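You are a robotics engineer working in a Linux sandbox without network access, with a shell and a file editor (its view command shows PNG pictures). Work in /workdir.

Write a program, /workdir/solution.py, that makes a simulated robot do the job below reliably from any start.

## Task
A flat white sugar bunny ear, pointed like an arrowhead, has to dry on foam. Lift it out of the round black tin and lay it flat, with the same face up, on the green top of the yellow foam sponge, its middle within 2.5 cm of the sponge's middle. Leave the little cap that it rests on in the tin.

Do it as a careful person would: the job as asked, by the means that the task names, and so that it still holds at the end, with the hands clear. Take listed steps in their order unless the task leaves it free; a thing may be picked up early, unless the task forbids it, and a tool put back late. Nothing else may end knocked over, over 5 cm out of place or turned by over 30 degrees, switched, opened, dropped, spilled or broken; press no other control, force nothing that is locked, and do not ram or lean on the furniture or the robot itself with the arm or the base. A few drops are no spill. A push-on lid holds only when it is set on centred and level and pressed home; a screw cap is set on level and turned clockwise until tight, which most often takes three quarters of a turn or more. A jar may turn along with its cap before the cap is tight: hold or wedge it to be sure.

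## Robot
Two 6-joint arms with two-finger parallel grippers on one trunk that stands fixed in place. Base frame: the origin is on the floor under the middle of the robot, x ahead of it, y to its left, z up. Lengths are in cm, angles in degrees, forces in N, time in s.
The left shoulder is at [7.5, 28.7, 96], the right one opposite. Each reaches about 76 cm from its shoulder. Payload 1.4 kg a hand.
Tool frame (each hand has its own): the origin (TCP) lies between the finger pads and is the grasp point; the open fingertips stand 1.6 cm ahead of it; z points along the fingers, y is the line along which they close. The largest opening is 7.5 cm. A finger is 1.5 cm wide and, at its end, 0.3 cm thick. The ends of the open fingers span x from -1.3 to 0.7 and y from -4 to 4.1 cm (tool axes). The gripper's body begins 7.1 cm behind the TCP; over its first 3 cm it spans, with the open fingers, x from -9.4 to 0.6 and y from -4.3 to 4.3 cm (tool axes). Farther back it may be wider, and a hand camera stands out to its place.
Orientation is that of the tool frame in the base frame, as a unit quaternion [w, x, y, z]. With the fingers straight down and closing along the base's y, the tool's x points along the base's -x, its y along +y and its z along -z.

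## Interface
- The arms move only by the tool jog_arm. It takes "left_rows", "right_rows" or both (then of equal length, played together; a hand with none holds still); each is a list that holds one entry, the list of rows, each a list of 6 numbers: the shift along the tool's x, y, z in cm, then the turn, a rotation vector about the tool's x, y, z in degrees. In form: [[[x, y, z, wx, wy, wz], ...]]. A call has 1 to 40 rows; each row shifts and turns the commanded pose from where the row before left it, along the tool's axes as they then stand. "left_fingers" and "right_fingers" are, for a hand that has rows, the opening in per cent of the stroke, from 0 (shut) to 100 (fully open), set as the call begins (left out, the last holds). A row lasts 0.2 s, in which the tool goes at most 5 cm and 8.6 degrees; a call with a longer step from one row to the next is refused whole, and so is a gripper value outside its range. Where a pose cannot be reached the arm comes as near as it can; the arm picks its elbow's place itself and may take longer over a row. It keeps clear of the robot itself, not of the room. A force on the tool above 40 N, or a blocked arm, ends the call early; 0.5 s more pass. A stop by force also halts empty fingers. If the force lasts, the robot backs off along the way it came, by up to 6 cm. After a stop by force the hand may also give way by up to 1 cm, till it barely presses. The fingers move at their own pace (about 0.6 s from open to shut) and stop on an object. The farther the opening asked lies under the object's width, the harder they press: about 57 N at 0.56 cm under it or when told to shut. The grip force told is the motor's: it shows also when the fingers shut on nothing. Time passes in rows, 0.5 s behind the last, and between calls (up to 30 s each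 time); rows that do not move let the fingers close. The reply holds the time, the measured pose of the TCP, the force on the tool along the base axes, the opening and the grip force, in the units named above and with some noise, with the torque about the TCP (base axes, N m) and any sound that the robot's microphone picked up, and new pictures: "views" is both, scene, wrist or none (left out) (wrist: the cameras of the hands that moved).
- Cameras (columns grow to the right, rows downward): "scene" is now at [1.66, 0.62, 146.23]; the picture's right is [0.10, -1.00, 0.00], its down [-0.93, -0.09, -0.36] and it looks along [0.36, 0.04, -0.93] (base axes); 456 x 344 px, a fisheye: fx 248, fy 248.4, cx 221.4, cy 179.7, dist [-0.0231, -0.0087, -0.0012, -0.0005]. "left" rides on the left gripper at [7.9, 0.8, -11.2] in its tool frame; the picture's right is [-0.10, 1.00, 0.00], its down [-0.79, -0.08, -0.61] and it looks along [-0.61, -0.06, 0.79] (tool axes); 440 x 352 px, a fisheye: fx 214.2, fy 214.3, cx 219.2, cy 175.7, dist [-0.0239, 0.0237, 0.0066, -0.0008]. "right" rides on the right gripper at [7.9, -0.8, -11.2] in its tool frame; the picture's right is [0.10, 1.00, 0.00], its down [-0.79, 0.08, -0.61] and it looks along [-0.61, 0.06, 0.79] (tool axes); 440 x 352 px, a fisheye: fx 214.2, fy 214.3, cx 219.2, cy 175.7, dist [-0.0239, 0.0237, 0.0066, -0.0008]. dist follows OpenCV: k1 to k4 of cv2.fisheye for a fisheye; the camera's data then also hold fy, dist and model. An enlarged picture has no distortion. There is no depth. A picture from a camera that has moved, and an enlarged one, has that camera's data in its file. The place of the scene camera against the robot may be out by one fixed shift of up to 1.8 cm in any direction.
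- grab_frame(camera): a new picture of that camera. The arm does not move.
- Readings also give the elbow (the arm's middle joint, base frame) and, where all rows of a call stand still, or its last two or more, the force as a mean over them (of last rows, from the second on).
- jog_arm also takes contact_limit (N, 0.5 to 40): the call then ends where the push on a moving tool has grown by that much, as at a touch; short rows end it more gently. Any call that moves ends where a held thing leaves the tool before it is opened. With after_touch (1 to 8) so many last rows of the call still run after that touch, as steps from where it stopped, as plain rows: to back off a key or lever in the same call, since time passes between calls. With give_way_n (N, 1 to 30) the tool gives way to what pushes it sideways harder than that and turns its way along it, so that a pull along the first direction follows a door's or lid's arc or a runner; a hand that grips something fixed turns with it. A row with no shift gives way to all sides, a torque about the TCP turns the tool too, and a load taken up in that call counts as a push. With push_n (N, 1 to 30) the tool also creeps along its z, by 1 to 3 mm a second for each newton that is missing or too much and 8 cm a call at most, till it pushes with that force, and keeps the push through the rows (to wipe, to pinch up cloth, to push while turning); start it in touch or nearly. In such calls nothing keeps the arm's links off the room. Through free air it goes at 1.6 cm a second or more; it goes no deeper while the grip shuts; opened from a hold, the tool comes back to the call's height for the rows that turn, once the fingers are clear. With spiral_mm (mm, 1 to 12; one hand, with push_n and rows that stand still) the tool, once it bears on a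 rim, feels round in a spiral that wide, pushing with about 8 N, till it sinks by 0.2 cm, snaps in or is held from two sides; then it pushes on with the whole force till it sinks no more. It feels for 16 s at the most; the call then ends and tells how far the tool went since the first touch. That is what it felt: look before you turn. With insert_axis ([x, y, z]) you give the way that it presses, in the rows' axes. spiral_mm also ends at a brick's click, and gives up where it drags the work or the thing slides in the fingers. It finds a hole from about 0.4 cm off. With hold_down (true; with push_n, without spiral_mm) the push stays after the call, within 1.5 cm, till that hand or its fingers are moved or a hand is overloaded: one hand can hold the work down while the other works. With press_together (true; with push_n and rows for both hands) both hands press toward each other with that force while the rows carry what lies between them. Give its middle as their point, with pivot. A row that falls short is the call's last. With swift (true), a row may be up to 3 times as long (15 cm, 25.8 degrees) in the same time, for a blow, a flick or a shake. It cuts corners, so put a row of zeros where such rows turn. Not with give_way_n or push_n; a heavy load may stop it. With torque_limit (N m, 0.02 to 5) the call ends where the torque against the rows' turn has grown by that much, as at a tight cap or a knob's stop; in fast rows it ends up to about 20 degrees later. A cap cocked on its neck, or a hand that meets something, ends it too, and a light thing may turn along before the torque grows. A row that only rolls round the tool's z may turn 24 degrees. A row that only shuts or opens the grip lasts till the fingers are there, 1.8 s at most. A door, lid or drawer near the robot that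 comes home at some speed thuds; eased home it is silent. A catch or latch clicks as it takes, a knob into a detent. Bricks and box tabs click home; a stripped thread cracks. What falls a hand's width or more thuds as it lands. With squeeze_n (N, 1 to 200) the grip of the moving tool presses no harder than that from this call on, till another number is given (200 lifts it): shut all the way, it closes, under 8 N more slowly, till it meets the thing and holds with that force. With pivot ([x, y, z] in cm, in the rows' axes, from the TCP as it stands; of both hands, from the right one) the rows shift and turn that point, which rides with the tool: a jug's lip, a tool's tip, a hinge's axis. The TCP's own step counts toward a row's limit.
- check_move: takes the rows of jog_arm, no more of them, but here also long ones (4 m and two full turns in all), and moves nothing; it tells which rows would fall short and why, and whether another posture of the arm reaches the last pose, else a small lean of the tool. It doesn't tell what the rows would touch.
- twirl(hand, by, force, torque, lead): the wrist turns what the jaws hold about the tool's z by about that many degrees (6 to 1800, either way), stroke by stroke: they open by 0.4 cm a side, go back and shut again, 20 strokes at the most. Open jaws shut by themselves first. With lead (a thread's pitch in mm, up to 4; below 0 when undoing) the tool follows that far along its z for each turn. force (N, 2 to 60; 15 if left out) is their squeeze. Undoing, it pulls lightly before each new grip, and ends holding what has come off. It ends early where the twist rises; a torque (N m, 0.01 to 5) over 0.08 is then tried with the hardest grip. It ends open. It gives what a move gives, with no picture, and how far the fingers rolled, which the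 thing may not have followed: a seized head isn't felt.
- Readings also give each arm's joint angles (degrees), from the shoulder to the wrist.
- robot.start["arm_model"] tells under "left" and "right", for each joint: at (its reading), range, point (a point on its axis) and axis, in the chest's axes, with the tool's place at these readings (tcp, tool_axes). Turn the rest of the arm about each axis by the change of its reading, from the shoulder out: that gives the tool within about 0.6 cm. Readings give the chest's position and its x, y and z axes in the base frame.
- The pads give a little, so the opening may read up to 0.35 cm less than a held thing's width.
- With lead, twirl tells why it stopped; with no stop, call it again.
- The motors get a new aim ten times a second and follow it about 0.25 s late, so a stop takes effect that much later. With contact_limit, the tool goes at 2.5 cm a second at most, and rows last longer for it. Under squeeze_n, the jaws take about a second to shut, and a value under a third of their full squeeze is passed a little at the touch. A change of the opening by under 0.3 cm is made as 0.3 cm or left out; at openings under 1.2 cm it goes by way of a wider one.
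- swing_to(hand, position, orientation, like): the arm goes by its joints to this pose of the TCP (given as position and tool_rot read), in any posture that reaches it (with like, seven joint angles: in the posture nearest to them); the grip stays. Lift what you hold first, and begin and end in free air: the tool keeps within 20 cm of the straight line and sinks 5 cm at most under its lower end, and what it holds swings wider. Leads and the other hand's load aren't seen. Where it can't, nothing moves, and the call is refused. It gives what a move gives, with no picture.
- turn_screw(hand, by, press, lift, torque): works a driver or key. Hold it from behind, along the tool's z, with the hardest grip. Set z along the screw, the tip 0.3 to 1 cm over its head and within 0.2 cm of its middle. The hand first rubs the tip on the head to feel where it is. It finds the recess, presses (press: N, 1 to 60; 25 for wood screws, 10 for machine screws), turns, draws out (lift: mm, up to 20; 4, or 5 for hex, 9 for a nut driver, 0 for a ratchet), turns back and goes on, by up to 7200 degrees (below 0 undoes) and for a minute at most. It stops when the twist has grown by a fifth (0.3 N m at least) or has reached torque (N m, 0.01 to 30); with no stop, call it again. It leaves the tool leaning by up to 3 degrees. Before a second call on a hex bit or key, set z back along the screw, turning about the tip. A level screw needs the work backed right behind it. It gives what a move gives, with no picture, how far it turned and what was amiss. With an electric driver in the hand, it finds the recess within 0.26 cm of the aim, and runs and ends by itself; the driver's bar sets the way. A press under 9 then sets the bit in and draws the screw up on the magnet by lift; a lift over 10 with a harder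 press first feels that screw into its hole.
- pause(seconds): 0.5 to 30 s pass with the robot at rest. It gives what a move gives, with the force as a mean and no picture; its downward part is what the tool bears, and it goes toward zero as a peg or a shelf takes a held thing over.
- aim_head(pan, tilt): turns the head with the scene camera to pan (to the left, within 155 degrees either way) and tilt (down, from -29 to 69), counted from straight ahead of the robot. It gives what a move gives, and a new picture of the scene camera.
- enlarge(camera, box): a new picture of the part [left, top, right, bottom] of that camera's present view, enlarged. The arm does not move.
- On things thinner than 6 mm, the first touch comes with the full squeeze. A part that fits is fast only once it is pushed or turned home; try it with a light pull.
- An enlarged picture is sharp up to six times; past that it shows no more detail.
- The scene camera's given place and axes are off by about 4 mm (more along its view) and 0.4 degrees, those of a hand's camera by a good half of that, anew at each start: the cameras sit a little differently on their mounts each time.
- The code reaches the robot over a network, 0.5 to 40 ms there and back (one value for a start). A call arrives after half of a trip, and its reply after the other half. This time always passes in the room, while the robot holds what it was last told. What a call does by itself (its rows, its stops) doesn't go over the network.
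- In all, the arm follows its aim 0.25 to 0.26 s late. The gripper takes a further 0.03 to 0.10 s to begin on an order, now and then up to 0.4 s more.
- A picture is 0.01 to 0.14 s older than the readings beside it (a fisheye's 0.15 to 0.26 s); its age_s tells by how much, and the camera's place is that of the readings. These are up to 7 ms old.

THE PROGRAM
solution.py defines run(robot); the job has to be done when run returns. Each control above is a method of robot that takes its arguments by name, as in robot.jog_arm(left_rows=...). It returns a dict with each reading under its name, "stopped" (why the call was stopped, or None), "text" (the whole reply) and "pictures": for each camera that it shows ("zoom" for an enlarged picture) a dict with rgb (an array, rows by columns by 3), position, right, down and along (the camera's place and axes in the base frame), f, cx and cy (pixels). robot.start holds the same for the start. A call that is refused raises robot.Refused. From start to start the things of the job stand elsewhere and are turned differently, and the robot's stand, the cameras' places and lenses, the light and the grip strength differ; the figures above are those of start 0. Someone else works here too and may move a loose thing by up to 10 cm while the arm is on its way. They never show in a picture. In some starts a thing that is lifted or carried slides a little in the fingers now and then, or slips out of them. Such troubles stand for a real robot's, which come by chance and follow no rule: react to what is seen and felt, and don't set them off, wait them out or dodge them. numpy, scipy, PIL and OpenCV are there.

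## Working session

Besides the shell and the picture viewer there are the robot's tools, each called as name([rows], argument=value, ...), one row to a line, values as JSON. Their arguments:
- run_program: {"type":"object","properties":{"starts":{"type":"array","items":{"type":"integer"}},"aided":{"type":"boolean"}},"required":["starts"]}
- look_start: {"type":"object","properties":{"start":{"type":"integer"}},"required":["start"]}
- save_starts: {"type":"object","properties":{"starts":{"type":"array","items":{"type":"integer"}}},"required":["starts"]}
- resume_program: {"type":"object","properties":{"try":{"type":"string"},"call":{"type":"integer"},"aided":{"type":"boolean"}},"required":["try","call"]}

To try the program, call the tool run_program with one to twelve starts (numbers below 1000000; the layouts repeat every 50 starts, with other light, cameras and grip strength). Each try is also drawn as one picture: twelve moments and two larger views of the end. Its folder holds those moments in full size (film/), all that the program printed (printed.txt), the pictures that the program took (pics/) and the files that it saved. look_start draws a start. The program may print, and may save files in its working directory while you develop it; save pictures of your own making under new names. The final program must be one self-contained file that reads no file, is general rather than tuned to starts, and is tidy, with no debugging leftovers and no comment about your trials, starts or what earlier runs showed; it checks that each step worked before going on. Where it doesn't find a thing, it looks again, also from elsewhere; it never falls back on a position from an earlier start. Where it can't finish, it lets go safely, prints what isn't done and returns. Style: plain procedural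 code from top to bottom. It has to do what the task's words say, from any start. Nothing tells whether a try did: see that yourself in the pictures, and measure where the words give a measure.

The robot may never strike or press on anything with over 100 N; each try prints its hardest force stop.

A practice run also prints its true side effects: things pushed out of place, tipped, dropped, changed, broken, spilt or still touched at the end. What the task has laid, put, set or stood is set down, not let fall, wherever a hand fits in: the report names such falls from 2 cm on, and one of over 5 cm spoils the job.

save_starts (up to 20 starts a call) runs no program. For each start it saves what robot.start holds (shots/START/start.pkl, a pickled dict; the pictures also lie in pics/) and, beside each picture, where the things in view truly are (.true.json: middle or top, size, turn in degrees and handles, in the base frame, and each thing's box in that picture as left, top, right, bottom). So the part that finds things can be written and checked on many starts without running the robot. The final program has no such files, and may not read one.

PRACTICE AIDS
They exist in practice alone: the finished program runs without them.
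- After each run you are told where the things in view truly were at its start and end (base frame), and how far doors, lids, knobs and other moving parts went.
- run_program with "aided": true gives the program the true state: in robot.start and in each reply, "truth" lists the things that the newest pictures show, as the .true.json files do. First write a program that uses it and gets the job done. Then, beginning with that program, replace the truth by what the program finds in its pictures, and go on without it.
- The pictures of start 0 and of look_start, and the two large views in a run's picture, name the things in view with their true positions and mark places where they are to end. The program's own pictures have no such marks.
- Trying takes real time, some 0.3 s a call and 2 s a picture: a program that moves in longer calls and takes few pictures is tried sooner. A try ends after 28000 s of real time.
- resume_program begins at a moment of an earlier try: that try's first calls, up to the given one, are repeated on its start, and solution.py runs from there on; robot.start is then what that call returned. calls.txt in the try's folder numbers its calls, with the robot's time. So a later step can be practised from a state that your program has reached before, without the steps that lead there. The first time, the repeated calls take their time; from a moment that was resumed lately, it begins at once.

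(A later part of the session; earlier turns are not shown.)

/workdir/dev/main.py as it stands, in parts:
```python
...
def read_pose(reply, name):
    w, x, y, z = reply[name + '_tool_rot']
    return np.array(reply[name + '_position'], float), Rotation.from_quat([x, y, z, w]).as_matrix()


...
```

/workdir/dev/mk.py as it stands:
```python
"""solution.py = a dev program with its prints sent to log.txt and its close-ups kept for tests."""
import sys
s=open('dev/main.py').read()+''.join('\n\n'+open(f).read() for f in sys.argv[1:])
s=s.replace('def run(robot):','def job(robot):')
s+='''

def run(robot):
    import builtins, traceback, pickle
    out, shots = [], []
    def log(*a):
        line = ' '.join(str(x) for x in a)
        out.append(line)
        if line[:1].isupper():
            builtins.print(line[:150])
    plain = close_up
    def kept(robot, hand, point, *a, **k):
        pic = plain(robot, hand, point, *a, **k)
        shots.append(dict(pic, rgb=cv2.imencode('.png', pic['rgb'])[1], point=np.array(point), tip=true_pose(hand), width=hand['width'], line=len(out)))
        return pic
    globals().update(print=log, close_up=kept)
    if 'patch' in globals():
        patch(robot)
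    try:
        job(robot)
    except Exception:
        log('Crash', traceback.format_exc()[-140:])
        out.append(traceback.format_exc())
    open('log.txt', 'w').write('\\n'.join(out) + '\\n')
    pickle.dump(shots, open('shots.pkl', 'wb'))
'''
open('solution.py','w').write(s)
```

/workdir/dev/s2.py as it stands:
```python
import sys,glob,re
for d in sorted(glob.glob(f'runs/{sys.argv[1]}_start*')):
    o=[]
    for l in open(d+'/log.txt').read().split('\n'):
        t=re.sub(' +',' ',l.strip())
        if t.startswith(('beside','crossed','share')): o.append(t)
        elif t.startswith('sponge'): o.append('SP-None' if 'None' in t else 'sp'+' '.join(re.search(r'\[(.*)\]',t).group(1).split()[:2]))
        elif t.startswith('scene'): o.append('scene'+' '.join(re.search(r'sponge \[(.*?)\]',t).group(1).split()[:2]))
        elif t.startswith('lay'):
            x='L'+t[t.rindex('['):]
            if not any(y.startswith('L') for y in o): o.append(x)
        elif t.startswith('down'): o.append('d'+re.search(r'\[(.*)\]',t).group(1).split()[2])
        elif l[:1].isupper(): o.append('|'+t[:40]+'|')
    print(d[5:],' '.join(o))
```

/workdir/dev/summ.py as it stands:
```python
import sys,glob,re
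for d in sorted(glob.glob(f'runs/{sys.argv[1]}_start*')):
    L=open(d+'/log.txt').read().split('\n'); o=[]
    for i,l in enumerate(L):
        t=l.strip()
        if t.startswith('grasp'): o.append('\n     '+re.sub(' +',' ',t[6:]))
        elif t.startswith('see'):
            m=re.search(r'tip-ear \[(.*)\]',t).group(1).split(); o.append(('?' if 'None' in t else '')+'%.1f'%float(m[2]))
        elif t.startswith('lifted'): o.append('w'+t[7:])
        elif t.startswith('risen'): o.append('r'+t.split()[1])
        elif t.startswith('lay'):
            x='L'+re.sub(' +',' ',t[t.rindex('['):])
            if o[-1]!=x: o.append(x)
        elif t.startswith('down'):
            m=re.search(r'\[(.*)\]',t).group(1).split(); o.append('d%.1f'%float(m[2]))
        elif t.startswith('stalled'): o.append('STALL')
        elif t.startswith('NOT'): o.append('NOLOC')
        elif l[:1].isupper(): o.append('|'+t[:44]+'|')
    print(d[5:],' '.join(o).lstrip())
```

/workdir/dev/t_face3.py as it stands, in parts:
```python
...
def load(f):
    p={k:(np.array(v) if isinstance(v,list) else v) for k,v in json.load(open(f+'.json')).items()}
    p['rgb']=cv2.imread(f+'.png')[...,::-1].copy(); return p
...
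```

```bash
cd /workdir; python dev/summ.py 071; python dev/s2.py 071; cat runs/071_start41/log.txt; cat runs/071_start244/log.txt
```

```text
071_start141 right 14.15 [ 90. 22.5 -10. ] slack 2.5 1.0 0.0 -0.5 -0.7 w3.38 r3.38 L[32.64 59. ] d2.0 d1.1 d0.7 d0.5 |Done: the ear lies pink face up on the spong|
071_start144 right 16.19 [90. 22.5 -5. ] slack 6.8 0.8 -0.1 -0.5 -0.8 w3.41 r3.41 L[41.1 62. ] L[41.13 59. ] d1.3 d1.2 d0.6 d0.3 
     left 2.36 [ 0. 22.5 0. ] slack 2.7 1.4 0.6 -0.0 -0.1 w2.08 r2.08 L[-11.52 32. ] d2.2 d1.5 d0.9 d0.6 d0.3 
     left 2.7 [ 0. 25. 0.] slack 3.0 |Done: the ear lies pink face up on the spong|
071_start241 right 10.74 [ 90. 25. -10.] slack 2.6 0.8 0.1 -0.5 -0.5 -0.7 w3.33 r3.33 L[34.6 59. ] L[34.54 59. ] d2.0 d1.1 d0.7 d0.8 d0.5 |Done: the ear lies pink face up on the spong|
071_start244 right 14.61 [90. 22.5 -5. ] slack 6.8 0.7 -0.2 -0.6 -0.8 w3.4 r3.4 L[41.24 62. ] L[41.18 59. ] d1.8 d1.1 d0.1 |Done: the ear lies pink face up on the spong|
071_start341 right 11.59 [ 90. 25. -10.] slack 2.8 0.9 0.2 0.1 -0.5 -0.6 w3.34 r3.34 L[33.81 59. ] d2.1 d0.9 d0.7 d0.4 |Done: the ear lies pink face up on the spong|
071_start41 right 11.04 [ 90. 25. -10.] slack 2.7 1.0 0.1 -0.5 -0.7 w3.33 r3.37 L[33.93 59. ] d2.0 d1.2 d0.9 d0.1 |Done: the ear lies pink face up on the spong|
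071_start44 right 14.78 [90. 22.5 -5. ] slack 7.0 0.7 0.4 0.3 0.2 0.0 -0.3 -0.7 -0.6 w3.38 r3.38 L[43.27 62. ] L[43.27 59. ] d1.6 d1.2 d0.4 |Done: the ear lies pink face up on the spong|
071_start141 scene68.18 9.84 L[32.64 59. ] beside [-2.56 -7.15 0. ] 2.7 3.9 share 0.97 None sp68.18 9.84 crossed [-0.51 -0.55 3.41] SP-None d2.02 d1.11 d0.73 d0.5 scene68.2 9.69 |Done: the ear lies pink face up on the s|
071_start144 scene61.69 18.58 L[41.1 62. ] beside [-2.12 -8.07 0. ] 3.0 3.0 share 0.17 None SP-None scene61.69 18.63 beside [-2.07 -8.08 0. ] 3.9 3.9 share 0.6 None SP-None crossed [-0.48 -0.58 3.34] SP-None d1.28 d1.25 d0.59 d0.26 scene61.71 18.65 beside [-6.87 -1.79 0. ] 11.2 11.2 share 0.96 [61.3 18.76 79.2 1.74] sp61.71 18.65 crossed [-0.11 -0.06 2.99] share 0.96 [61.28 18.84 79.2 1.73] sp61.71 18.65 d2.19 d1.52 d0.89 d0.57 d0.34 scene61.45 18.68 |Done: the ear lies pink face up on the s|
071_start241 scene66.1 11.45 L[34.6 59. ] beside [-2.96 -7.15 0. ] 2.6 3.9 share 0.28 None SP-None scene66.21 11.44 beside [-2.59 -6.8 0. ] 2.6 3.9 share 0.38 None SP-None crossed [-0.54 -0.6 3.27] SP-None d2.03 d1.09 d0.68 d0.79 d0.49 scene65.98 11.38 |Done: the ear lies pink face up on the s|
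071_start244 scene62.18 19.24 L[41.24 62. ] beside [-2.59 -6.79 0. ] 3.0 3.0 share 0.03 None SP-None scene62.22 19.16 beside [-2.59 -6.68 0. ] 3.9 3.9 share 0.15 None SP-None crossed [-0.56 -0.64 3.21] SP-None d1.84 d1.13 d0.07 scene62.48 18.72 |Done: the ear lies pink face up on the s|
071_start341 scene67.14 10.95 L[33.81 59. ] beside [-3.46 -6.31 0. ] 3.6 3.9 share 0.95 [67. 10.44 79.2 2.8 ] sp67.14 10.95 crossed [-0.56 -0.68 3.3 ] SP-None d2.08 d0.93 d0.74 d0.42 scene67.28 10.95 |Done: the ear lies pink face up on the s|
071_start41 scene67.13 11.12 L[33.93 59. ] beside [-3.54 -6.54 0. ] 3.1 3.9 share 0.89 [66.87 10.41 79.2 2.81] sp67.13 11.12 crossed [-0.47 -0.56 3.5 ] SP-None d1.99 d1.21 d0.89 d0.14 scene66.34 11.45 |Done: the ear lies pink face up on the s|
071_start44 scene59.7 20.51 L[43.27 62. ] beside [-0.26 -8.1 0. ] 3.0 3.0 share 0.9 None sp59.7 20.51 crossed [-0.54 -0.42 3.26] SP-None d1.61 d1.21 d0.39 scene60.01 20.32 |Done: the ear lies pink face up on the s|
      parked True [0.08 0.05 0.37]
      parked True [0.28 0.09 0.14]
      tin score 0.55 0.22
      ear scores [0.96 1.   0.   0.97 0.97 0.  ]
      pink 0.146 False
   scene tin [ 60.68 -16.16  83.5 ] sponge [67.13 11.12 79.2   2.79] ear [ 60.84 -16.22  77.5    6.3    0.     0.  ] True
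      located left 119 [ 0.35  1.4  -0.14] [ 0.93 -0.21 -3.21] tip [27.57 46.86 99.49]
      located right 165 [ 0.26  0.98 -0.31] [-0.95  0.59  0.56] tip [ 26.97 -44.72  99.51]
   plan [67.13 11.12 79.2   2.79] [ inf 9.27]
      tips right 0 68 [0.74 0.02 1.6 ]
      arrived [ 0.05 -0.15  0.56]
      located right 121 [ 0.11  0.76 -0.02] [-0.1   0.85  0.98] tip [ 58.02 -18.11  89.72]
   approach 89.0 [ 60.88 -16.09  77.38   6.28   0.     0.  ] 1.0
      pink 0.217 False
   grasp right 11.04 [ 90.  25. -10.] slack 2.7
      arrived [ 0.09 -0.22  0.63]
   approach 88.0 [ 60.88 -16.28  77.52   6.28   0.     0.  ] 1.0
      pink 0.217 False
      arrived [ 0.05 -0.2   1.08]
   approach 83.5 [ 60.84 -16.18  77.48   6.28   0.     0.  ] 1.0
      pink 0.215 False
      arrived [-0.12 -0.27  0.7 ]
   approach 80.5 [ 60.84 -16.16  77.51   6.28   0.     0.01] 1.0
      pink 0.217 False
         lead 0.69 2.89
      see [ 60.86 -16.23  77.51   6.27   0.     0.01] 1.0 w 4.81 tip-ear [ 0.12 -0.46  0.97]
         lead 0.81 1.06
      see [ 60.84 -16.23  77.51   6.26   0.01   0.01] 1.0 w 4.81 tip-ear [ 0.35 -0.4   0.09]
         lead 1.03 0.72
      see [ 60.86 -16.22  77.53   6.26   0.     0.01] 1.0 w 4.81 tip-ear [ 0.19 -0.43 -0.54]
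      see [ 60.79 -16.26  77.54   6.26   0.01   0.01] 1.0 w 3.33 tip-ear [ 0.16 -0.34 -0.66]
         lead -0.96 3.2
   lifted 3.33
   risen 3.37 [ 58.94 -17.08  85.89]
   lay 15.72 [66.13 10.45 79.2 ] [33.93 59.  ]
   beside [-3.54 -6.54  0.  ] 3.1 3.9
      located right 285 [ 0.34  0.49 -0.18] [-0.01  1.18  0.19] tip [62.18  3.04 86.95]
      share 0.89 [66.87 10.41 79.2   2.81]
      sponge [67.13 11.12 79.2   2.79] w 3.29
   lay 13.93 [66.63 10.79 79.2 ] [33.93 59.  ]
   sunk [-4.37 -7.44  3.34]
   crossed [-0.47 -0.56  3.5 ]
      located right 163 [ 0.42  0.41 -0.23] [0.03 1.27 0.04] tip [66.39 10.17 82.56]
      sponge None w 3.29
         lead 0.78 1.58
      down [0.04 0.01 1.99] 3.29
         lead 0.9 0.8
      down [0.03 0.   1.21] 3.29
         lead 0.91 0.48
      down [0.02 0.02 0.89] 3.29
         lead 1.08 0.36
      down [-0.04 -0.01  0.14] 3.29
      parked True [-0.14 -0.14  0.14]
      parked True [ 0.25 -0.32  0.21]
      tin score 0.56 0.22
      ear scores [0.   1.   0.81 0.   0.99 0.99]
      pink 0.131 False
   scene tin [ 60.56 -16.16  83.5 ] sponge [66.34 11.45 79.2   2.9 ] ear [65.85 10.85 79.2   5.52  0.    0.  ] True
      located left 140 [ 0.26  1.47 -0.08] [ 0.88 -0.21 -3.48] tip [27.04 46.18 99.86]
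      located right 168 [ 0.25  0.95 -0.31] [-0.98  0.67  0.58] tip [ 26.94 -44.96  99.64]
Done: the ear lies pink face up on the sponge, 0.8 cm from its middle.
      parked True [ 0.17 -0.05  0.24]
      parked True [ 0.09 -0.05  0.11]
      tin score 0.47 0.17
      ear scores [0.42 0.53 0.28 0.99 1.   0.  ]
      pink 0.072 False
   scene tin [ 55.52 -17.72  83.5 ] sponge [62.18 19.24 79.2   1.65] ear [ 55.84 -17.72  77.5    6.25   0.     0.  ] True
      located left 299 [ 0.84 -0.65  0.23] [0.63 0.27 0.82] tip [ 27.69  45.25 100.01]
      located right 153 [ 0.85 -0.78 -0.78] [-2.85  3.37  2.07] tip [ 27.39 -45.16  99.18]
   plan [62.18 19.24 79.2   1.65] [  inf 14.72]
      tips right 0 68 [0.39 0.17 1.85]
      arrived [ 0.11 -0.07  0.38]
      located right 69 [ 1.55 -1.9  -0.31] [-1.59  2.94  2.61] tip [ 56.73 -19.76  89.87]
   approach 89.0 [ 55.69 -17.53  77.31   6.28   0.     0.  ] 1.0
      pink 0.162 False
   grasp right 14.61 [90.  22.5 -5. ] slack 6.8
      arrived [-0.09 -0.19 -0.75]
   approach 88.0 [ 55.82 -17.71  77.61   6.28   0.     0.01] 1.0
      pink 0.161 False
      arrived [ 0.02 -0.2  -0.18]
   approach 83.5 [ 55.81 -17.79  77.48   6.28   0.     0.01] 1.0
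      pink 0.175 False
      arrived [ 0.39 -0.08  0.98]
   approach 80.5 [ 55.83 -17.78  77.43   6.27   0.     0.01] 1.0
      pink 0.19 False
         lead 1.02 3.26
      see [ 55.82 -17.66  77.48   6.26   0.01   0.01] 1.0 w 4.81 tip-ear [-0.07 -0.65  0.67]
         lead 0.84 0.78
      see [ 55.82 -17.62  77.45   6.26   0.01   0.01] 1.0 w 4.81 tip-ear [-0.06 -0.64 -0.21]
         lead 0.71 0.4
      see [ 55.82 -17.61  77.44   6.26   0.01   0.01] 1.0 w 4.81 tip-ear [-0.01 -0.54 -0.58]
      see [ 55.7  -17.67  77.48   6.24   0.     0.01] 1.0 w 3.4 tip-ear [ 0.08 -0.48 -0.77]
         lead -0.56 3.2
   lifted 3.4
   risen 3.4 [ 55.49 -18.28  86.  ]
   lay 25.9 [61.27 18.45 79.2 ] [41.24 62.  ]
   beside [-2.59 -6.79  0.  ] 3.0 3.0
      located right 213 [ 2.3  -1.99 -0.99] [-0.57  3.75  0.61] tip [58.52 10.31 86.17]
      share 0.03 None
      sponge None w 3.4
      tin score 0.5 0.18
      ear scores [0.42 0.36 0.35 0.5  0.   0.35]
   scene tin [ 55.64 -17.72  83.5 ] sponge [62.22 19.16 79.2   1.65] ear None None
   lay 19.98 [61.31 18.37 79.2 ] [41.18 59.  ]
   beside [-2.59 -6.68  0.  ] 3.9 3.9
      located right 222 [ 2.29 -2.   -0.98] [-0.37  3.72  0.62] tip [58.26 10.96 87.59]
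      share 0.15 None
      sponge None w 3.4
   lay 20.18 [61.31 18.37 79.2 ] [41.18 59.  ]
   sunk [-3.12 -7.3   3.25]
   crossed [-0.56 -0.64  3.21]
      located right 138 [ 2.48 -2.23 -1.03] [-0.56  3.9   0.37] tip [60.87 17.55 82.33]
      sponge None w 3.4
         lead 0.61 1.54
      down [0.11 0.05 1.84] 3.4
         lead 0.57 0.74
      down [0.16 0.14 1.13] 3.4
         lead 0.59 0.45
      down [0.1  0.09 0.07] 3.4
      parked True [-0.09 -0.04  0.14]
      parked True [ 0.16 -0.01 -0.04]
      tin score 0.48 0.18
      ear scores [0.46 0.32 0.33 0.51 0.78 0.81]
      pink 0.048 False
   scene tin [ 55.64 -17.72  83.5 ] sponge [62.48 18.72 79.2   1.68] ear [60.99 17.58 79.2   5.59  0.    0.  ] True
      located left 311 [ 0.93 -0.69  0.2 ] [0.76 0.28 0.96] tip [27.13 45.96 99.82]
      located right 106 [ 0.91 -0.87 -0.83] [-2.84  3.41  2.15] tip [ 25.88 -44.03 100.3 ]
Done: the ear lies pink face up on the sponge, 1.9 cm from its middle.
```

```bash
cd /workdir; ls shots | tr '\n' ' '; cat > dev/p_resume.py <<'EOF'
def patch(robot):
    import pickle
    plain_new = new_hand
    saved = pickle.load(open('/workdir/shots/%d/start.pkl' % RESUMED, 'rb'))
    now = robot.pause(seconds=0.5)
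    def my_new(start, name):
        hand = plain_new(saved, name)
        hand['read'] = hand['aim'] = read_pose(now, name)
        return hand
    globals().update(new_hand=my_new)
RESUMED = 41
EOF
ls runs/070_start41/pics | head -80
```

```text
0 1 10 11 12 13 14 15 16 17 18 19 2 20 21 22 23 24 25 26 27 28 29 3 4 5 6 7 8 9 000_left.json
000_left.png
000_right.json
000_right.png
000_scene.json
000_scene.png
004_scene.json
004_scene.png
005_zoom.json
005_zoom.png
006_zoom.json
006_zoom.png
007_zoom.json
007_zoom.png
008_left.json
008_left.png
009_right.json
009_right.png
013_zoom.json
013_zoom.png
014_zoom.json
014_zoom.png
017_right.json
017_right.png
018_zoom.json
018_zoom.png
021_zoom.json
021_zoom.png
023_zoom.json
023_zoom.png
026_zoom.json
026_zoom.png
028_zoom.json
028_zoom.png
030_zoom.json
030_zoom.png
032_zoom.json
032_zoom.png
035_zoom.json
035_zoom.png
049_scene.json
049_scene.png
050_zoom.json
050_zoom.png
051_zoom.json
051_zoom.png
052_zoom.json
052_zoom.png
053_left.json
053_left.png
054_right.json
054_right.png
058_zoom.json
058_zoom.png
059_zoom.json
059_zoom.png
062_left.json
062_left.png
063_zoom.json
063_zoom.png
066_zoom.json
066_zoom.png
069_zoom.json
069_zoom.png
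071_zoom.json
071_zoom.png
073_zoom.json
073_zoom.png
075_zoom.json
075_zoom.png
078_zoom.json
078_zoom.png
080_zoom.json
080_zoom.png
090_scene.json
090_scene.png
091_zoom.json
091_zoom.png
092_zoom.json
092_zoom.png
```

save_starts(starts=[41])

```text
shots/41: start.pkl, pics/000_scene.true.json, pics/000_right.true.json, pics/000_left.true.json
```

```bash
cd /workdir; python dev/mk.py dev/p_resume.py; cat dev/mont.py; ls runs/070_start41/pics/*zoom.png | tr '\n' ' '
```

```text
import sys, cv2, numpy as np
out=sys.argv[1]; cols=int(sys.argv[2]); sc=float(sys.argv[3]); fs=sys.argv[4:]
ims=[cv2.imread(f) for f in fs]
H=max(i.shape[0] for i in ims); W=max(i.shape[1] for i in ims)
T=[]
for f,i in zip(fs,ims):
    t=np.zeros((H,W,3),np.uint8); t[:i.shape[0],:i.shape[1]]=i
    t=cv2.resize(t,None,fx=sc,fy=sc,interpolation=cv2.INTER_CUBIC if sc>1 else cv2.INTER_AREA)
    p=f.split('/')
    cv2.putText(t,(p[1] if len(p)>2 else '')+' '+p[-1][:-4],(3,14),0,0.45,(0,255,255),1)
    T.append(t)
while len(T)%cols: T.append(T[0]*0)
cv2.imwrite(out,np.vstack([np.hstack(T[i:i+cols]) for i in range(0,len(T),cols)]))
runs/070_start41/pics/005_zoom.png runs/070_start41/pics/006_zoom.png runs/070_start41/pics/007_zoom.png runs/070_start41/pics/013_zoom.png runs/070_start41/pics/014_zoom.png runs/070_start41/pics/018_zoom.png runs/070_start41/pics/021_zoom.png runs/070_start41/pics/023_zoom.png runs/070_start41/pics/026_zoom.png runs/070_start41/pics/028_zoom.png runs/070_start41/pics/030_zoom.png runs/070_start41/pics/032_zoom.png runs/070_start41/pics/035_zoom.png runs/070_start41/pics/050_zoom.png runs/070_start41/pics/051_zoom.png runs/070_start41/pics/052_zoom.png runs/070_start41/pics/058_zoom.png runs/070_start41/pics/059_zoom.png runs/070_start41/pics/063_zoom.png runs/070_start41/pics/066_zoom.png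 runs/070_start41/pics/069_zoom.png runs/070_start41/pics/071_zoom.png runs/070_start41/pics/073_zoom.png runs/070_start41/pics/075_zoom.png runs/070_start41/pics/078_zoom.png runs/070_start41/pics/080_zoom.png runs/070_start41/pics/091_zoom.png runs/070_start41/pics/092_zoom.png runs/070_start41/pics/093_zoom.png runs/070_start41/pics/099_zoom.png runs/070_start41/pics/102_zoom.png runs/070_start41/pics/104_zoom.png runs/070_start41/pics/107_zoom.png runs/070_start41/pics/109_zoom.png runs/070_start41/pics/111_zoom.png runs/070_start41/pics/113_zoom.png runs/070_start41/pics/115_zoom.png runs/070_start41/pics/127_zoom.png runs/070_start41/pics/128_zoom.png runs/070_start41/pics/129_zoom.png runs/070_start41/pics/135_zoom.png runs/070_start41/pics/138_zoom.png runs/070_start41/pics/140_zoom.png runs/070_start41/pics/142_zoom.png runs/070_start41/pics/145_zoom.png runs/070_start41/pics/147_zoom.png runs/070_start41/pics/149_zoom.png runs/070_start41/pics/162_zoom.png runs/070_start41/pics/164_zoom.png runs/070_start41/pics/167_zoom.png runs/070_start41/pics/169_zoom.png runs/070_start41/pics/171_zoom.png runs/070_start41/pics/173_zoom.png runs/070_start41/pics/175_zoom.png runs/070_start41/pics/190_zoom.png runs/070_start41/pics/191_zoom.png runs/070_start41/pics/192_zoom.png runs/070_start41/pics/194_zoom.png runs/070_start41/pics/195_zoom.png runs/070_start41/pics/196_zoom.png runs/070_start41/pics/198_zoom.png runs/070_start41/pics/199_zoom.png runs/070_start41/pics/200_zoom.png 
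```

resume_program(try="070_start41", call=39)

```text
start 41: the program ran to its end; ended at 527 s after 355 calls; force stops 0; side effects: ear was dropped, not set down; picture: runs/073_start41/film.png
truly, at the start (base frame, cm): sugar bunny ear middle [61.0, -17.0, 77.7], turned 0.0 degrees; sponge middle [67.5, 10.5, 77.6]; cake tin middle [61.0, -17.0, 79.7], turned -90.0 degrees
truly, at the end (base frame, cm): sugar bunny ear middle [66.2, 10.0, 79.4], turned 157.0 degrees; sponge middle [67.0, 10.3, 77.6]
truly, parts that move: golden syrup bottle flip lid turns from 0 (shut) to 150 (open) degrees: -0 at the start, -0 to -0 on the way, -0 at the end; turntable platter turns from 0 (shut) to 360 (open) degrees: 0 at the start, 0 to 0 on the way, 0 at the end
The fingers did not close on the ear alone.
The right hand stopped early: stopped in row 5 (right hand): the held thing left the tool; the commanded pose is now the measured one
The left hand stopped early: stopped in row 17 (left hand): the held thing left the tool; the commanded pose is now the measured one
The right hand stopped early: stopped in row 13 (right hand): the held thing left the tool; the commanded pose is now the measured one
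The right hand stopped early: stopped in row 4 (right hand): the held thing left the tool; the commanded pose is now the measured one
Done: the ear lies pink face up on the sponge, 0.6 cm from its middle.
```

```bash
cd /workdir; python dev/summ.py 073; cat runs/073_start41/log.txt | cut -c1-170
```

```text
073_start41 left 12.63 [90. 30. 0.] slack 1.9 ?1.4 ?0.4 ?0.5 ?0.8 ?0.7 ?0.3 ?-0.3 ?-0.3 w3.4 r3.4 L[-37.14 32. ] d1.9 d1.3 d0.7 d0.4 
     left 7.26 [165. 30. 0.] slack 1.8 ?1.4 ?0.6 ?0.6 ?0.4 ?-0.3 ?-0.3 |The fingers did not close on the ear alone.| 
     left 5.88 [165. 25. 0.] slack 2.4 ?1.3 ?1.2 ?0.3 ?0.1 ?-0.2 ?-0.3 w2.11 r2.11 7.7 4.6 2.5 0.9 0.4 -0.2 -0.6 -0.7 L[33.97 59. ] |The right hand stopped early: stopped in row| 
     left 2.42 [ 0. 17.5 0. ] slack 9.9 ?1.2 ?0.9 ?0.4 ?-0.1 ?-0.1 w2.07 r2.07 |The left hand stopped early: stopped in row | 
     right 14.19 [30. 25. 0.] slack 3.0 1.6 0.5 0.5 0.5 0.3 0.1 0.1 0.1 w2.18 r2.18 L[33.98 59. ] |The right hand stopped early: stopped in row| 
     right 34.03 [180. 35. 0.] slack 1.3 ?1.4 ?0.5 ?0.3 ?0.1 ?0.1 ?0.1 ?0.1 w2.04 r2.04 L[33.97 59. ] |The right hand stopped early: stopped in row| 
     left 14.03 [30. 45. 0.] slack 4.4 ?1.4 ?0.5 ?0.4 ?0.0 ?-0.0 ?-0.0 ?-0.0 w2.18 r2.18 8.3 4.3 2.3 0.9 -0.0 -0.7 -0.7 L[33.97 59. ] d2.1 d1.3 d1.0 d0.8 d0.1 |Done: the ear lies pink face up on the spong|
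      parked True [ 0.32  0.26 -0.03]
      parked True [-0.03  0.26  0.07]
      tin score 0.55 0.23
      ear scores [0.   0.   0.38 1.   1.   0.39]
      pink 0.008 False
   scene tin [ 60.56 -16.16  83.5 ] sponge [67.03 11.12 79.2   2.79] ear [54.99 -2.43 76.    3.68  0.    0.  ] False
      located left 109 [ 0.41  1.39 -0.06] [ 0.78 -0.03 -3.19] tip [27.3  46.73 99.97]
      located right 157 [ 0.11  0.96 -0.27] [-0.89  0.55  0.79] tip [ 27.15 -44.9   99.61]
   plan [67.03 11.12 79.2   2.79] [12.46 18.69]
      tips left 0 68 [ 0.82 -0.24  1.43]
      arrived [-0.27 -0.01  0.26]
      located left 290 [ 0.21  1.09 -0.27] [-0.37 -0.01 -3.19] tip [52.52 -0.88 88.99]
   approach 89.0 [54.85 -2.3  76.39  3.71 -0.    0.07] 1.0
      pink -0.002 False
   grasp left 12.63 [90. 30.  0.] slack 1.9
      arrived [-0.32 -0.1   0.34]
   approach 88.0 [54.99 -2.39 76.01  3.71 -0.    0.07] 1.0
      pink -0.002 False
      arrived [-0.55 -0.26  0.55]
   approach 82.0 [55.02 -2.51 75.89  3.74 -0.01  0.09] 1.0
      pink -0.001 False
      arrived [-0.59 -0.16  0.22]
   approach 79.0 [54.95 -2.44 75.99  3.78 -0.03  0.1 ] 1.0
      pink -0.004 False
         lead 0.38 2.31
      see None 0 w 4.81 tip-ear [ 0.05 -0.08  1.36]
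         lead 0.32 0.43
      see None 0 w 4.81 tip-ear [-0.36  0.17  0.41]
         lead 0.57 0.15
      see None 0 w 4.81 tip-ear [-0.32  0.16  0.49]
         lead 0.68 0.12
      see None 0 w 4.81 tip-ear [-0.12  0.13  0.82]
         lead 0.14 0.45
      see None 0 w 4.81 tip-ear [0.03 0.04 0.71]
         lead 0.46 0.85
      see None 0 w 4.81 tip-ear [ 0.16 -0.04  0.27]
         lead 0.84 0.54
      see None 0 w 4.77 tip-ear [-0.02  0.11 -0.29]
         lead 0.83 0.25
      feel [-0.13  0.13 -0.27]
         lead 1.09 0.25
      feel [-0.12  0.13 -0.29]
      see None 0 w 3.4 tip-ear [ 0.06  0.03 -0.33]
         lead -1.23 3.27
   lifted 3.4
   risen 3.4 [52.18 -0.82 85.34]
   lay 0.27 [48.56 -2.24 76.  ] [-37.14  32.  ]
   beside [0. 0. 0.] 5.8 5.8
      located left 340 [ 0.36  1.1  -0.33] [-0.12  0.33 -2.74] tip [48.13 -2.19 86.29]
   lay 0.27 [48.56 -2.24 76.  ] [-37.14  32.  ]
   sunk [-0.46  0.07 10.29]
   crossed [-0.31 -0.35  3.16]
      located left 299 [ 0.29  1.24 -0.22] [-0.4   0.1  -2.97] tip [48.4  -2.47 79.29]
         lead 0.73 1.32
      down [-0.22 -0.11  1.87] 3.4
         lead 0.52 0.75
      down [-0.11 -0.2   1.26] 3.4
         lead 0.66 0.5
      down [-0.15 -0.12  0.71] 3.4
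         lead 0.61 0.28
      down [-0.18 -0.09  0.42] 3.4
      parked True [0.05 0.3  0.1 ]
      parked True [ 0.11 -0.08 -0.17]
      tin score 0.55 0.22
      ear scores [0.   0.   0.31 1.   1.   0.  ]
      pink 0.009 False
   scene tin [ 60.56 -16.16  83.5 ] sponge [67.02 11.12 79.2   2.79] ear [48.5  -2.5  76.    4.01  0.    0.  ] False
      located left 113 [ 0.27  1.33 -0.13] [ 0.82 -0.27 -3.23] tip [ 27.29  45.54 100.01]
      located right 162 [ 0.16  1.08 -0.34] [-1.05  0.54  0.56] tip [ 26.95 -45.78 100.03]
   plan [67.02 11.12 79.2   2.79] [7.72 8.  ]
      arrived [-0.61 -0.23  0.19]
      located left 457 [ 0.26  1.42 -0.32] [-0.42  0.24 -3.09] tip [45.24 -0.34 89.02]
   approach 89.0 [48.1  -2.47 76.62  3.99 -0.    0.01] 1.0
      pink -0.003 False
   grasp left 7.26 [165.  30.   0.] slack 1.8
      arrived [-0.5  -0.25  0.26]
   approach 88.0 [48.57 -2.61 76.03  3.99 -0.01  0.01] 1.0
      pink -0.003 False
      arrived [-0.9  -0.19  0.1 ]
   approach 82.0 [48.48 -2.62 75.83  3.98 -0.03  0.01] 1.0
      pink -0.004 False
      arrived [-0.82 -0.23  0.34]
   approach 79.0 [48.62 -2.49 75.87  3.98 -0.04  0.01] 1.0
      pink -0.003 False
      tips right 0 68 [0.72 0.02 1.64]
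         lead 0.76 2.86
      see None 0 w 3.51 tip-ear [ 0.05 -0.23  1.38]
         lead 0.64 0.44
      see None 0 w 3.51 tip-ear [-0.12  0.05  0.59]
         lead 0.56 0.21
      see None 0 w 3.51 tip-ear [-0.01  0.17  0.56]
         lead 0.17 0.66
      see None 0 w 3.51 tip-ear [ 0.25 -0.05  0.38]
         lead 0.56 0.61
      see None 0 w 3.51 tip-ear [ 0.14  0.07 -0.28]
         lead 0.54 0.25
      feel [ 0.19  0.13 -0.31]
         lead 0.77 0.25
      feel [ 0.19  0.12 -0.33]
      see None 0 w 0.0 tip-ear [ 0.04  0.32 -0.33]
The fingers did not close on the ear alone.
      parked True [ 0.26  0.21 -0.04]
      parked True [ 0.11 -0.18 -0.2 ]
      tin score 0.55 0.21
      ear scores [0.   0.   0.   0.68 1.   0.  ]
      pink 0.003 False
   scene tin [ 60.56 -16.16  83.5 ] sponge [67.03 11.12 79.2   2.8 ] ear [50.27 -1.07 76.    3.74  0.    0.  ] False
      located left 109 [ 0.47  1.53 -0.19] [ 0.91 -0.01 -3.18] tip [ 27.06  45.47 100.52]
      located right 182 [ 0.22  1.05 -0.34] [-1.07  0.62  0.54] tip [ 26.91 -45.83 100.14]
   plan [67.03 11.12 79.2   2.8 ] [5.98 8.1 ]
      arrived [-0.5  -0.05  0.25]
      located left 516 [ 0.28  1.43 -0.3 ] [-0.34  0.21 -3.1 ] tip [46.89  1.25 89.17]
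   approach 89.0 [49.93 -1.02 76.56  3.74 -0.01  0.  ] 1.0
      pink -0.002 False
   grasp left 5.88 [165.  25.   0.] slack 2.4
      arrived [-0.47 -0.    0.36]
   approach 88.0 [50.32 -1.07 75.96  3.75 -0.01  0.  ] 1.0
      pink -0.003 False
      arrived [-0.43 -0.24  0.52]
   approach 82.0 [50.44 -1.11 75.74  3.75 -0.03  0.01] 1.0
      pink -0.003 False
      arrived [-0.52 -0.19  0.39]
   approach 79.0 [50.37 -0.97 75.99  3.75 -0.04  0.01] 1.0
      pink -0.007 False
         lead 0.59 2.46
      see None 0 w 3.59 tip-ear [-0.26 -0.2   1.33]
         lead 0.85 0.41
      see None 0 w 3.59 tip-ear [-0.01 -0.06  1.21]
         lead 0.69 0.81
      see None 0 w 3.59 tip-ear [0.   0.09 0.3 ]
         lead 0.53 0.41
      see None 0 w 3.59 tip-ear [0.1  0.1  0.05]
         lead 0.52 0.26
      see None 0 w 3.59 tip-ear [ 0.    0.13 -0.24]
         lead 0.66 0.25
      feel [ 0.03  0.14 -0.22]
         lead 0.93 0.25
      feel [ 0.02  0.12 -0.23]
      see None 0 w 2.11 tip-ear [-0.09  0.21 -0.26]
         lead -1.17 3.24
   lifted 2.11
   risen 2.11 [47.27  0.76 85.89]
      see [48.12 94.89  6.91  2.9  -0.01 -0.03] 1.0 w 4.66 tip-ear [-0.11  0.48  7.71]
      see [48.02 94.84  6.86  2.9  -0.01 -0.04] 1.0 w 4.66 tip-ear [0.17 0.45 4.59]
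      see [48.02 94.77  6.87  2.91 -0.01 -0.03] 1.0 w 4.66 tip-ear [0.15 0.46 2.53]
         lead 0.17 1.75
      see [48.03 94.79  6.91  2.91 -0.   -0.03] 1.0 w 4.66 tip-ear [-0.13  0.36  0.88]
         lead 0.35 0.42
      see [48.01 94.8   6.93  2.92 -0.   -0.03] 1.0 w 4.66 tip-ear [-0.07  0.4   0.4 ]
         lead 0.29 0.53
      see [48.01 94.79  6.95  2.91  0.   -0.03] 1.0 w 4.66 tip-ear [ 0.02  0.41 -0.19]
         lead 0.25 0.44
      see [48.01 94.75  6.9   2.91  0.   -0.03] 1.0 w 4.66 tip-ear [-0.08  0.67 -0.61]
      see [47.86 94.78  6.97  2.89  0.02 -0.02] 1.0 w 3.29 tip-ear [ 0.    0.72 -0.69]
      parked True [-0.05  0.41  0.14]
   lay 11.79 [66.53 10.79 79.2 ] [33.97 59.  ]
   beside [-5.58 -4.76  0.  ] 3.9 3.9
The right hand stopped early: stopped in row 5 (right hand): the held thing left the tool; the commanded pose is now the measured one
       ['t: 247.5', "right joints allow a turn about the tool's z of: [120.0, -120.0]", 'heard: thud', 'stopped in row 5 (right hand): the held thing left the tool; the c
      parked True [-0.09  0.41  0.11]
      parked True [-0.32 -0.07  0.1 ]
      tin score 0.55 0.23
      ear scores [0.   0.   0.32 0.25 0.   1.  ]
      pink -0.006 False
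   scene tin [ 60.56 -16.16  83.5 ] sponge [67.03 11.13 79.2   2.79] ear [51.65 31.35 76.    7.23  0.    0.  ] False
      located left 119 [ 0.36  1.36 -0.1 ] [ 0.81 -0.19 -3.27] tip [ 27.46  45.39 100.34]
      located right 175 [ 0.18  1.03 -0.34] [-1.04  0.6   0.58] tip [ 27.28 -45.96  99.86]
   plan [67.03 11.13 79.2   2.79] [2.39  inf]
      arrived [-0.16 -0.45  0.14]
      located left 505 [ 0.1   1.49 -0.06] [ 0.23  0.06 -3.28] tip [50.61 30.53 89.18]
   approach 89.0 [51.5  31.29 76.28  7.25  0.03  0.  ] 1.0
      pink -0.001 True
   grasp left 2.42 [ 0.  17.5  0. ] slack 9.9
      arrived [ 0.01 -0.54  0.53]
   approach 88.0 [51.68 31.35 76.03  7.25  0.03  0.  ] 1.0
      pink -0.0 True
      arrived [ 0.15 -0.44  0.54]
   approach 82.0 [51.71 31.47 75.84  7.25  0.05  0.  ] 1.0
      pink -0.002 True
      arrived [ 0.06 -0.57  0.58]
   approach 79.0 [51.68 31.33 75.92  7.25  0.05 -0.  ] 1.0
      pink -0.005 False
         lead 0.7 2.44
      see None 0 w 3.51 tip-ear [-0.55 -0.92  1.17]
         lead 0.87 0.24
      see None 0 w 3.51 tip-ear [-0.64 -0.75  0.94]
         lead 0.51 0.56
      see None 0 w 3.51 tip-ear [-0.43 -0.77  0.41]
         lead 0.52 0.53
      see None 0 w 3.51 tip-ear [-0.34 -0.76 -0.08]
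         lead 0.48 0.25
      feel [-0.28 -0.68 -0.07]
         lead 0.74 0.25
      feel [-0.27 -0.68 -0.08]
      see None 0 w 2.11 tip-ear [-0.68 -0.54 -0.13]
         lead -0.94 3.2
   lifted 2.07
   risen 2.07 [50.41 30.4  86.08]
The left hand stopped early: stopped in row 17 (left hand): the held thing left the tool; the commanded pose is now the measured one
       ['t: 301.0', "left joints allow a turn about the tool's z of: [200.0, -30.0]", 'heard: thud', 'stopped in row 17 (left hand): the held thing left the tool; the com
      parked True [-0.19 -0.1  -0.3 ]
      parked True [-0.18  0.14  0.03]
      parked True [-0.21 -0.05 -0.37]
      tin score 0.55 0.22
      ear scores [0.   0.   0.36 0.93 0.   0.  ]
      pink 0.11 False
   scene tin [ 60.56 -16.16  83.5 ] sponge [67.02 11.12 79.2   2.79] ear [ 58.71 -41.9   76.     4.69   0.     0.  ] True
      located left 125 [ 0.25  1.37 -0.17] [ 1.   -0.27 -3.2 ] tip [27.56 45.7  99.93]
      located right 179 [ 0.18  1.04 -0.34] [-1.02  0.62  0.61] tip [ 27.2  -45.91 100.31]
   plan [67.02 11.12 79.2   2.79] [  inf 11.88]
      arrived [-0.03  0.08  0.8 ]
      located right 724 [-0.04  0.59 -0.05] [-0.33  0.8   0.15] tip [ 54.73 -41.17  90.02]
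   approach 89.0 [ 58.82 -42.01  75.79   4.66   0.     0.  ] 1.0
      pink 0.22 False
   grasp right 14.19 [30. 25.  0.] slack 3.0
      arrived [-0.21  0.11  0.79]
   approach 88.0 [ 58.68 -42.09  76.03   4.65   0.    -0.  ] 1.0
      pink 0.221 False
      arrived [-0.26  0.27  0.77]
   approach 82.0 [ 58.68 -42.03  76.04   4.65   0.    -0.  ] 1.0
      pink 0.232 False
      arrived [-0.04  0.21  1.17]
   approach 79.0 [ 58.73 -41.95  75.98   4.65   0.01  -0.  ] 1.0
      pink 0.235 False
         lead 1.14 2.79
      see [ 58.68 -41.92  76.01   4.65   0.01   0.  ] 1.0 w 3.85 tip-ear [0.42 0.21 1.59]
         lead 1.4 0.58
      see [ 58.71 -41.92  76.03   4.65   0.01   0.  ] 1.0 w 3.85 tip-ear [-0.08  0.27  0.45]
         lead 0.21 0.12
      see [ 58.71 -41.92  76.02   4.65   0.01  -0.  ] 1.0 w 3.85 tip-ear [-0.09  0.22  0.45]
         lead 0.22 0.11
      see [ 58.69 -41.92  76.05   4.65   0.    -0.  ] 1.0 w 3.85 tip-ear [0.14 0.16 0.53]
         lead 0.88 0.57
      see [ 58.7  -41.91  75.99   4.65   0.01  -0.  ] 1.0 w 3.85 tip-ear [0.25 0.11 0.29]
         lead 1.13 0.44
      see [ 58.7  -41.94  75.96   4.65   0.01  -0.  ] 1.0 w 3.85 tip-ear [0.26 0.07 0.12]
         lead 1.32 0.29
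      see [ 58.7  -41.93  75.96   4.65   0.01  -0.  ] 1.0 w 3.85 tip-ear [0.26 0.07 0.12]
      see [ 58.49 -41.99  75.98   4.65   0.01  -0.  ] 1.0 w 2.18 tip-ear [ 0.1  -0.05  0.08]
         lead -1.61 3.2
   lifted 2.18
   risen 2.18 [ 56.47 -41.5   86.32]
   lay 13.34 [66.53 10.79 79.2 ] [33.98 59.  ]
   beside [-1.96 -6.83  0.  ] 2.1 4.9
The right hand stopped early: stopped in row 13 (right hand): the held thing left the tool; the commanded pose is now the measured one
       ['t: 353.0', "right joints allow a turn about the tool's z of: [90.0, -150.0]", 'stopped in row 13 (right hand): the held thing left the tool; the commanded pose i
      parked True [-0.42  0.16  0.01]
      parked True [ 0.04 -0.6   0.21]
      tin score 0.53 0.22
      ear scores [0.71 0.74 0.38 1.   1.   0.  ]
      pink 0.141 False
   scene tin [ 60.56 -16.16  83.5 ] sponge [67.02 11.11 79.2   2.79] ear [ 63.43 -13.13  76.4    2.69   0.     0.  ] True
      located left 126 [ 0.22  1.39 -0.17] [ 1.06 -0.29 -3.19] tip [27.42 45.85 99.98]
      located right 168 [ 0.16  1.08 -0.3 ] [-0.97  0.58  0.59] tip [ 27.4  -45.2   99.35]
   plan [67.02 11.11 79.2   2.79] [  inf 29.88]
      arrived [ 0.02 -0.24  0.44]
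      located right 275 [ 0.21  0.54 -0.08] [ 0.03  0.88 -0.04] tip [ 60.22 -15.46  89.61]
   approach 89.0 [ 63.55 -13.1   76.19   2.68  -0.     0.  ] 1.0
      pink 0.231 False
   grasp right 34.03 [180.  35.   0.] slack 1.3
      arrived [-0.01 -0.06  0.26]
   approach 88.0 [ 63.45 -13.12  76.44   2.68  -0.     0.  ] 1.0
      pink 0.231 False
      arrived [-0.07 -0.07  0.93]
   approach 82.4 [ 63.45 -13.23  76.39   2.68  -0.    -0.  ] 1.0
      pink 0.235 False
      arrived [-0.26 -0.04  0.58]
   approach 79.4 [ 63.47 -13.24  76.43   2.67  -0.     0.  ] 1.0
      pink 0.239 False
         lead 0.59 2.52
      see None 0 w 3.48 tip-ear [0.68 0.13 1.44]
         lead 0.6 0.47
      see None 0 w 3.48 tip-ear [ 0.34 -0.04  0.51]
         lead 0.24 0.09
      see None 0 w 3.48 tip-ear [ 0.34 -0.17  0.31]
         lead -0.12 0.35
      see None 0 w 3.48 tip-ear [ 0.34 -0.19  0.15]
         lead 0.07 0.29
      see None 0 w 3.48 tip-ear [ 0.35 -0.19  0.14]
         lead 0.34 0.28
      see None 0 w 3.48 tip-ear [ 0.37 -0.18  0.13]
         lead 0.62 0.25
      feel [ 0.41 -0.19  0.18]
         lead 0.92 0.25
      feel [ 0.41 -0.17  0.16]
      see None 0 w 2.04 tip-ear [ 0.65 -0.19  0.11]
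         lead -0.94 3.39
   lifted 2.04
   risen 2.04 [ 60.87 -14.2   86.36]
   lay 11.23 [66.52 10.78 79.2 ] [33.97 59.  ]
   beside [-2.41 -7.13  0.  ] 2.1 4.9
      located right 226 [ 0.2   0.52 -0.22] [0.2  1.09 0.31] tip [63.88  2.89 86.71]
      share 0.91 [66.83 10.39 79.2   2.81]
      sponge [67.02 11.11 79.2   2.79] w 2.0
   lay 10.62 [66.52 10.78 79.2 ] [33.97 59.  ]
The right hand stopped early: stopped in row 4 (right hand): the held thing left the tool; the commanded pose is now the measured one
       ['t: 407.4', "right joints allow a turn about the tool's z of: [120.0, -110.0]", 'stopped in row 4 (right hand): the held thing left the tool; the commanded pose i
   sunk [-2.98 -7.71  3.41]
   crossed [-2.98 -7.71  3.41]
      parked True [-0.34  0.15  0.04]
      parked True [ 0.37  0.14 -0.28]
      tin score 0.56 0.22
      ear scores [0.   0.   0.35 1.   1.   0.22]
      pink 0.001 False
   scene tin [ 60.56 -16.16  83.5 ] sponge [67.03 11.12 79.2   2.79] ear [53.46 -3.49 76.    4.33  0.    0.  ] False
      located left 123 [ 0.35  1.48 -0.17] [ 0.95 -0.14 -3.25] tip [27.45 45.92 99.95]
      located right 162 [ 0.25  1.08 -0.22] [-0.86  0.66  0.66] tip [ 27.   -45.36 100.23]
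   plan [67.03 11.12 79.2   2.79] [13.98 19.8 ]
      arrived [0.63 0.27 1.02]
      located left 179 [ 0.1   1.06 -0.2 ] [-0.21 -0.08 -3.26] tip [53.77 -3.07 89.81]
   approach 89.0 [53.39 -3.43 76.25  4.34  0.03  0.01] 1.0
      pink -0.007 False
   grasp left 14.03 [30. 45.  0.] slack 4.4
      arrived [0.5  0.1  0.89]
   approach 88.0 [53.57 -3.4  75.9   4.34  0.04  0.02] 1.0
      pink -0.01 False
      arrived [ 0.82 -0.24  1.35]
   approach 82.0 [53.55 -3.52 75.94  4.33  0.05  0.05] 1.0
      pink -0.016 False
      arrived [ 0.64 -0.22  1.1 ]
   approach 79.0 [53.49 -3.59 75.91  4.3   0.07  0.08] 1.0
      pink -0.021 False
         lead 1.25 3.06
      see None 0 w 3.77 tip-ear [ 0.58 -0.28  1.45]
         lead 1.78 0.61
      see None 0 w 3.77 tip-ear [0.11 0.02 0.45]
         lead 0.64 0.14
      see None 0 w 3.77 tip-ear [ 0.11 -0.07  0.41]
         lead 0.94 0.59
      see None 0 w 3.77 tip-ear [ 0.17 -0.01  0.02]
         lead 1.2 0.31
      see None 0 w 3.77 tip-ear [ 0.16 -0.02 -0.01]
         lead 1.46 0.28
      see None 0 w 3.77 tip-ear [ 0.15 -0.04 -0.02]
         lead 1.71 0.25
      feel [ 0.01  0.03 -0.  ]
         lead 1.97 0.25
      feel [-0.01  0.01 -0.02]
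      see None 0 w 2.18 tip-ear [ 0.48 -0.36 -0.04]
         lead -2.18 3.2
   lifted 2.18
   risen 2.18 [54.39 -3.85 86.26]
      see [49.09 94.97  6.16  6.76  0.02  0.02] 1.0 w 4.4 tip-ear [-0.53  1.16  8.3 ]
      see [49.06 94.96  6.18  6.76  0.01  0.02] 1.0 w 4.4 tip-ear [0.13 0.39 4.32]
      see [49.09 94.93  6.24  6.77  0.02  0.02] 1.0 w 4.4 tip-ear [-0.03  0.22  2.34]
         lead 0.1 1.6
      see [49.07 94.88  6.22  6.77  0.02  0.02] 1.0 w 4.4 tip-ear [-0.02  0.59  0.86]
         lead 0.07 0.97
      see [49.06 94.94  6.26  6.78  0.02  0.02] 1.0 w 4.4 tip-ear [-0.08  0.68 -0.02]
         lead 0.17 0.61
      see [49.04 94.89  6.26  6.77  0.02  0.02] 1.0 w 4.4 tip-ear [-0.03  0.64 -0.68]
      see [49.04 94.83  6.26  6.77  0.    0.02] 1.0 w 3.03 tip-ear [-0.03  0.73 -0.72]
      parked True [-0.44  0.58  0.03]
   lay 11.56 [66.53 10.78 79.2 ] [33.97 59.  ]
   beside [-5.68 -4.83  0.  ] 3.9 3.9
      located right 308 [ 0.2   0.57 -0.21] [0.23 1.07 0.15] tip [60.23  4.46 87.29]
      share 0.91 [66.69 10.51 79.2   2.79]
      sponge [67.03 11.12 79.2   2.79] w 3.03
   lay 13.41 [66.53 10.78 79.2 ] [33.97 59.  ]
   sunk [-6.15 -5.34  3.47]
   crossed [-0.41 -0.68  3.22]
      located right 176 [ 0.27  0.44 -0.27] [0.22 1.21 0.08] tip [66.13  9.93 82.26]
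      sponge None w 3.03
         lead 0.53 1.4
      down [0.06 0.13 2.1 ] 3.03
         lead 0.74 0.84
      down [0.01 0.09 1.33] 3.03
         lead 0.82 0.53
      down [-0.05  0.16  0.96] 3.03
         lead 0.98 0.39
      down [0.01 0.2  0.76] 3.03
         lead 1.16 0.3
      down [-0.09  0.13  0.05] 3.03
      parked True [-0.46  0.48 -0.08]
      parked True [ 0.19 -0.28  0.04]
      tin score 0.55 0.22
      ear scores [0.   1.   0.99 0.   1.   1.  ]
      pink 0.141 False
   scene tin [ 60.56 -16.16  83.5 ] sponge [66.56 10.99 79.2   2.85] ear [66.02 10.67 79.2   2.78  0.    0.  ] True
      located left 131 [ 0.21  1.33 -0.14] [ 0.93 -0.34 -3.28] tip [ 28.04  45.55 100.17]
      located right 168 [ 0.2   1.05 -0.32] [-1.    0.59  0.57] tip [ 27.13 -44.9   99.88]
Done: the ear lies pink face up on the sponge, 0.6 cm from its middle.
```

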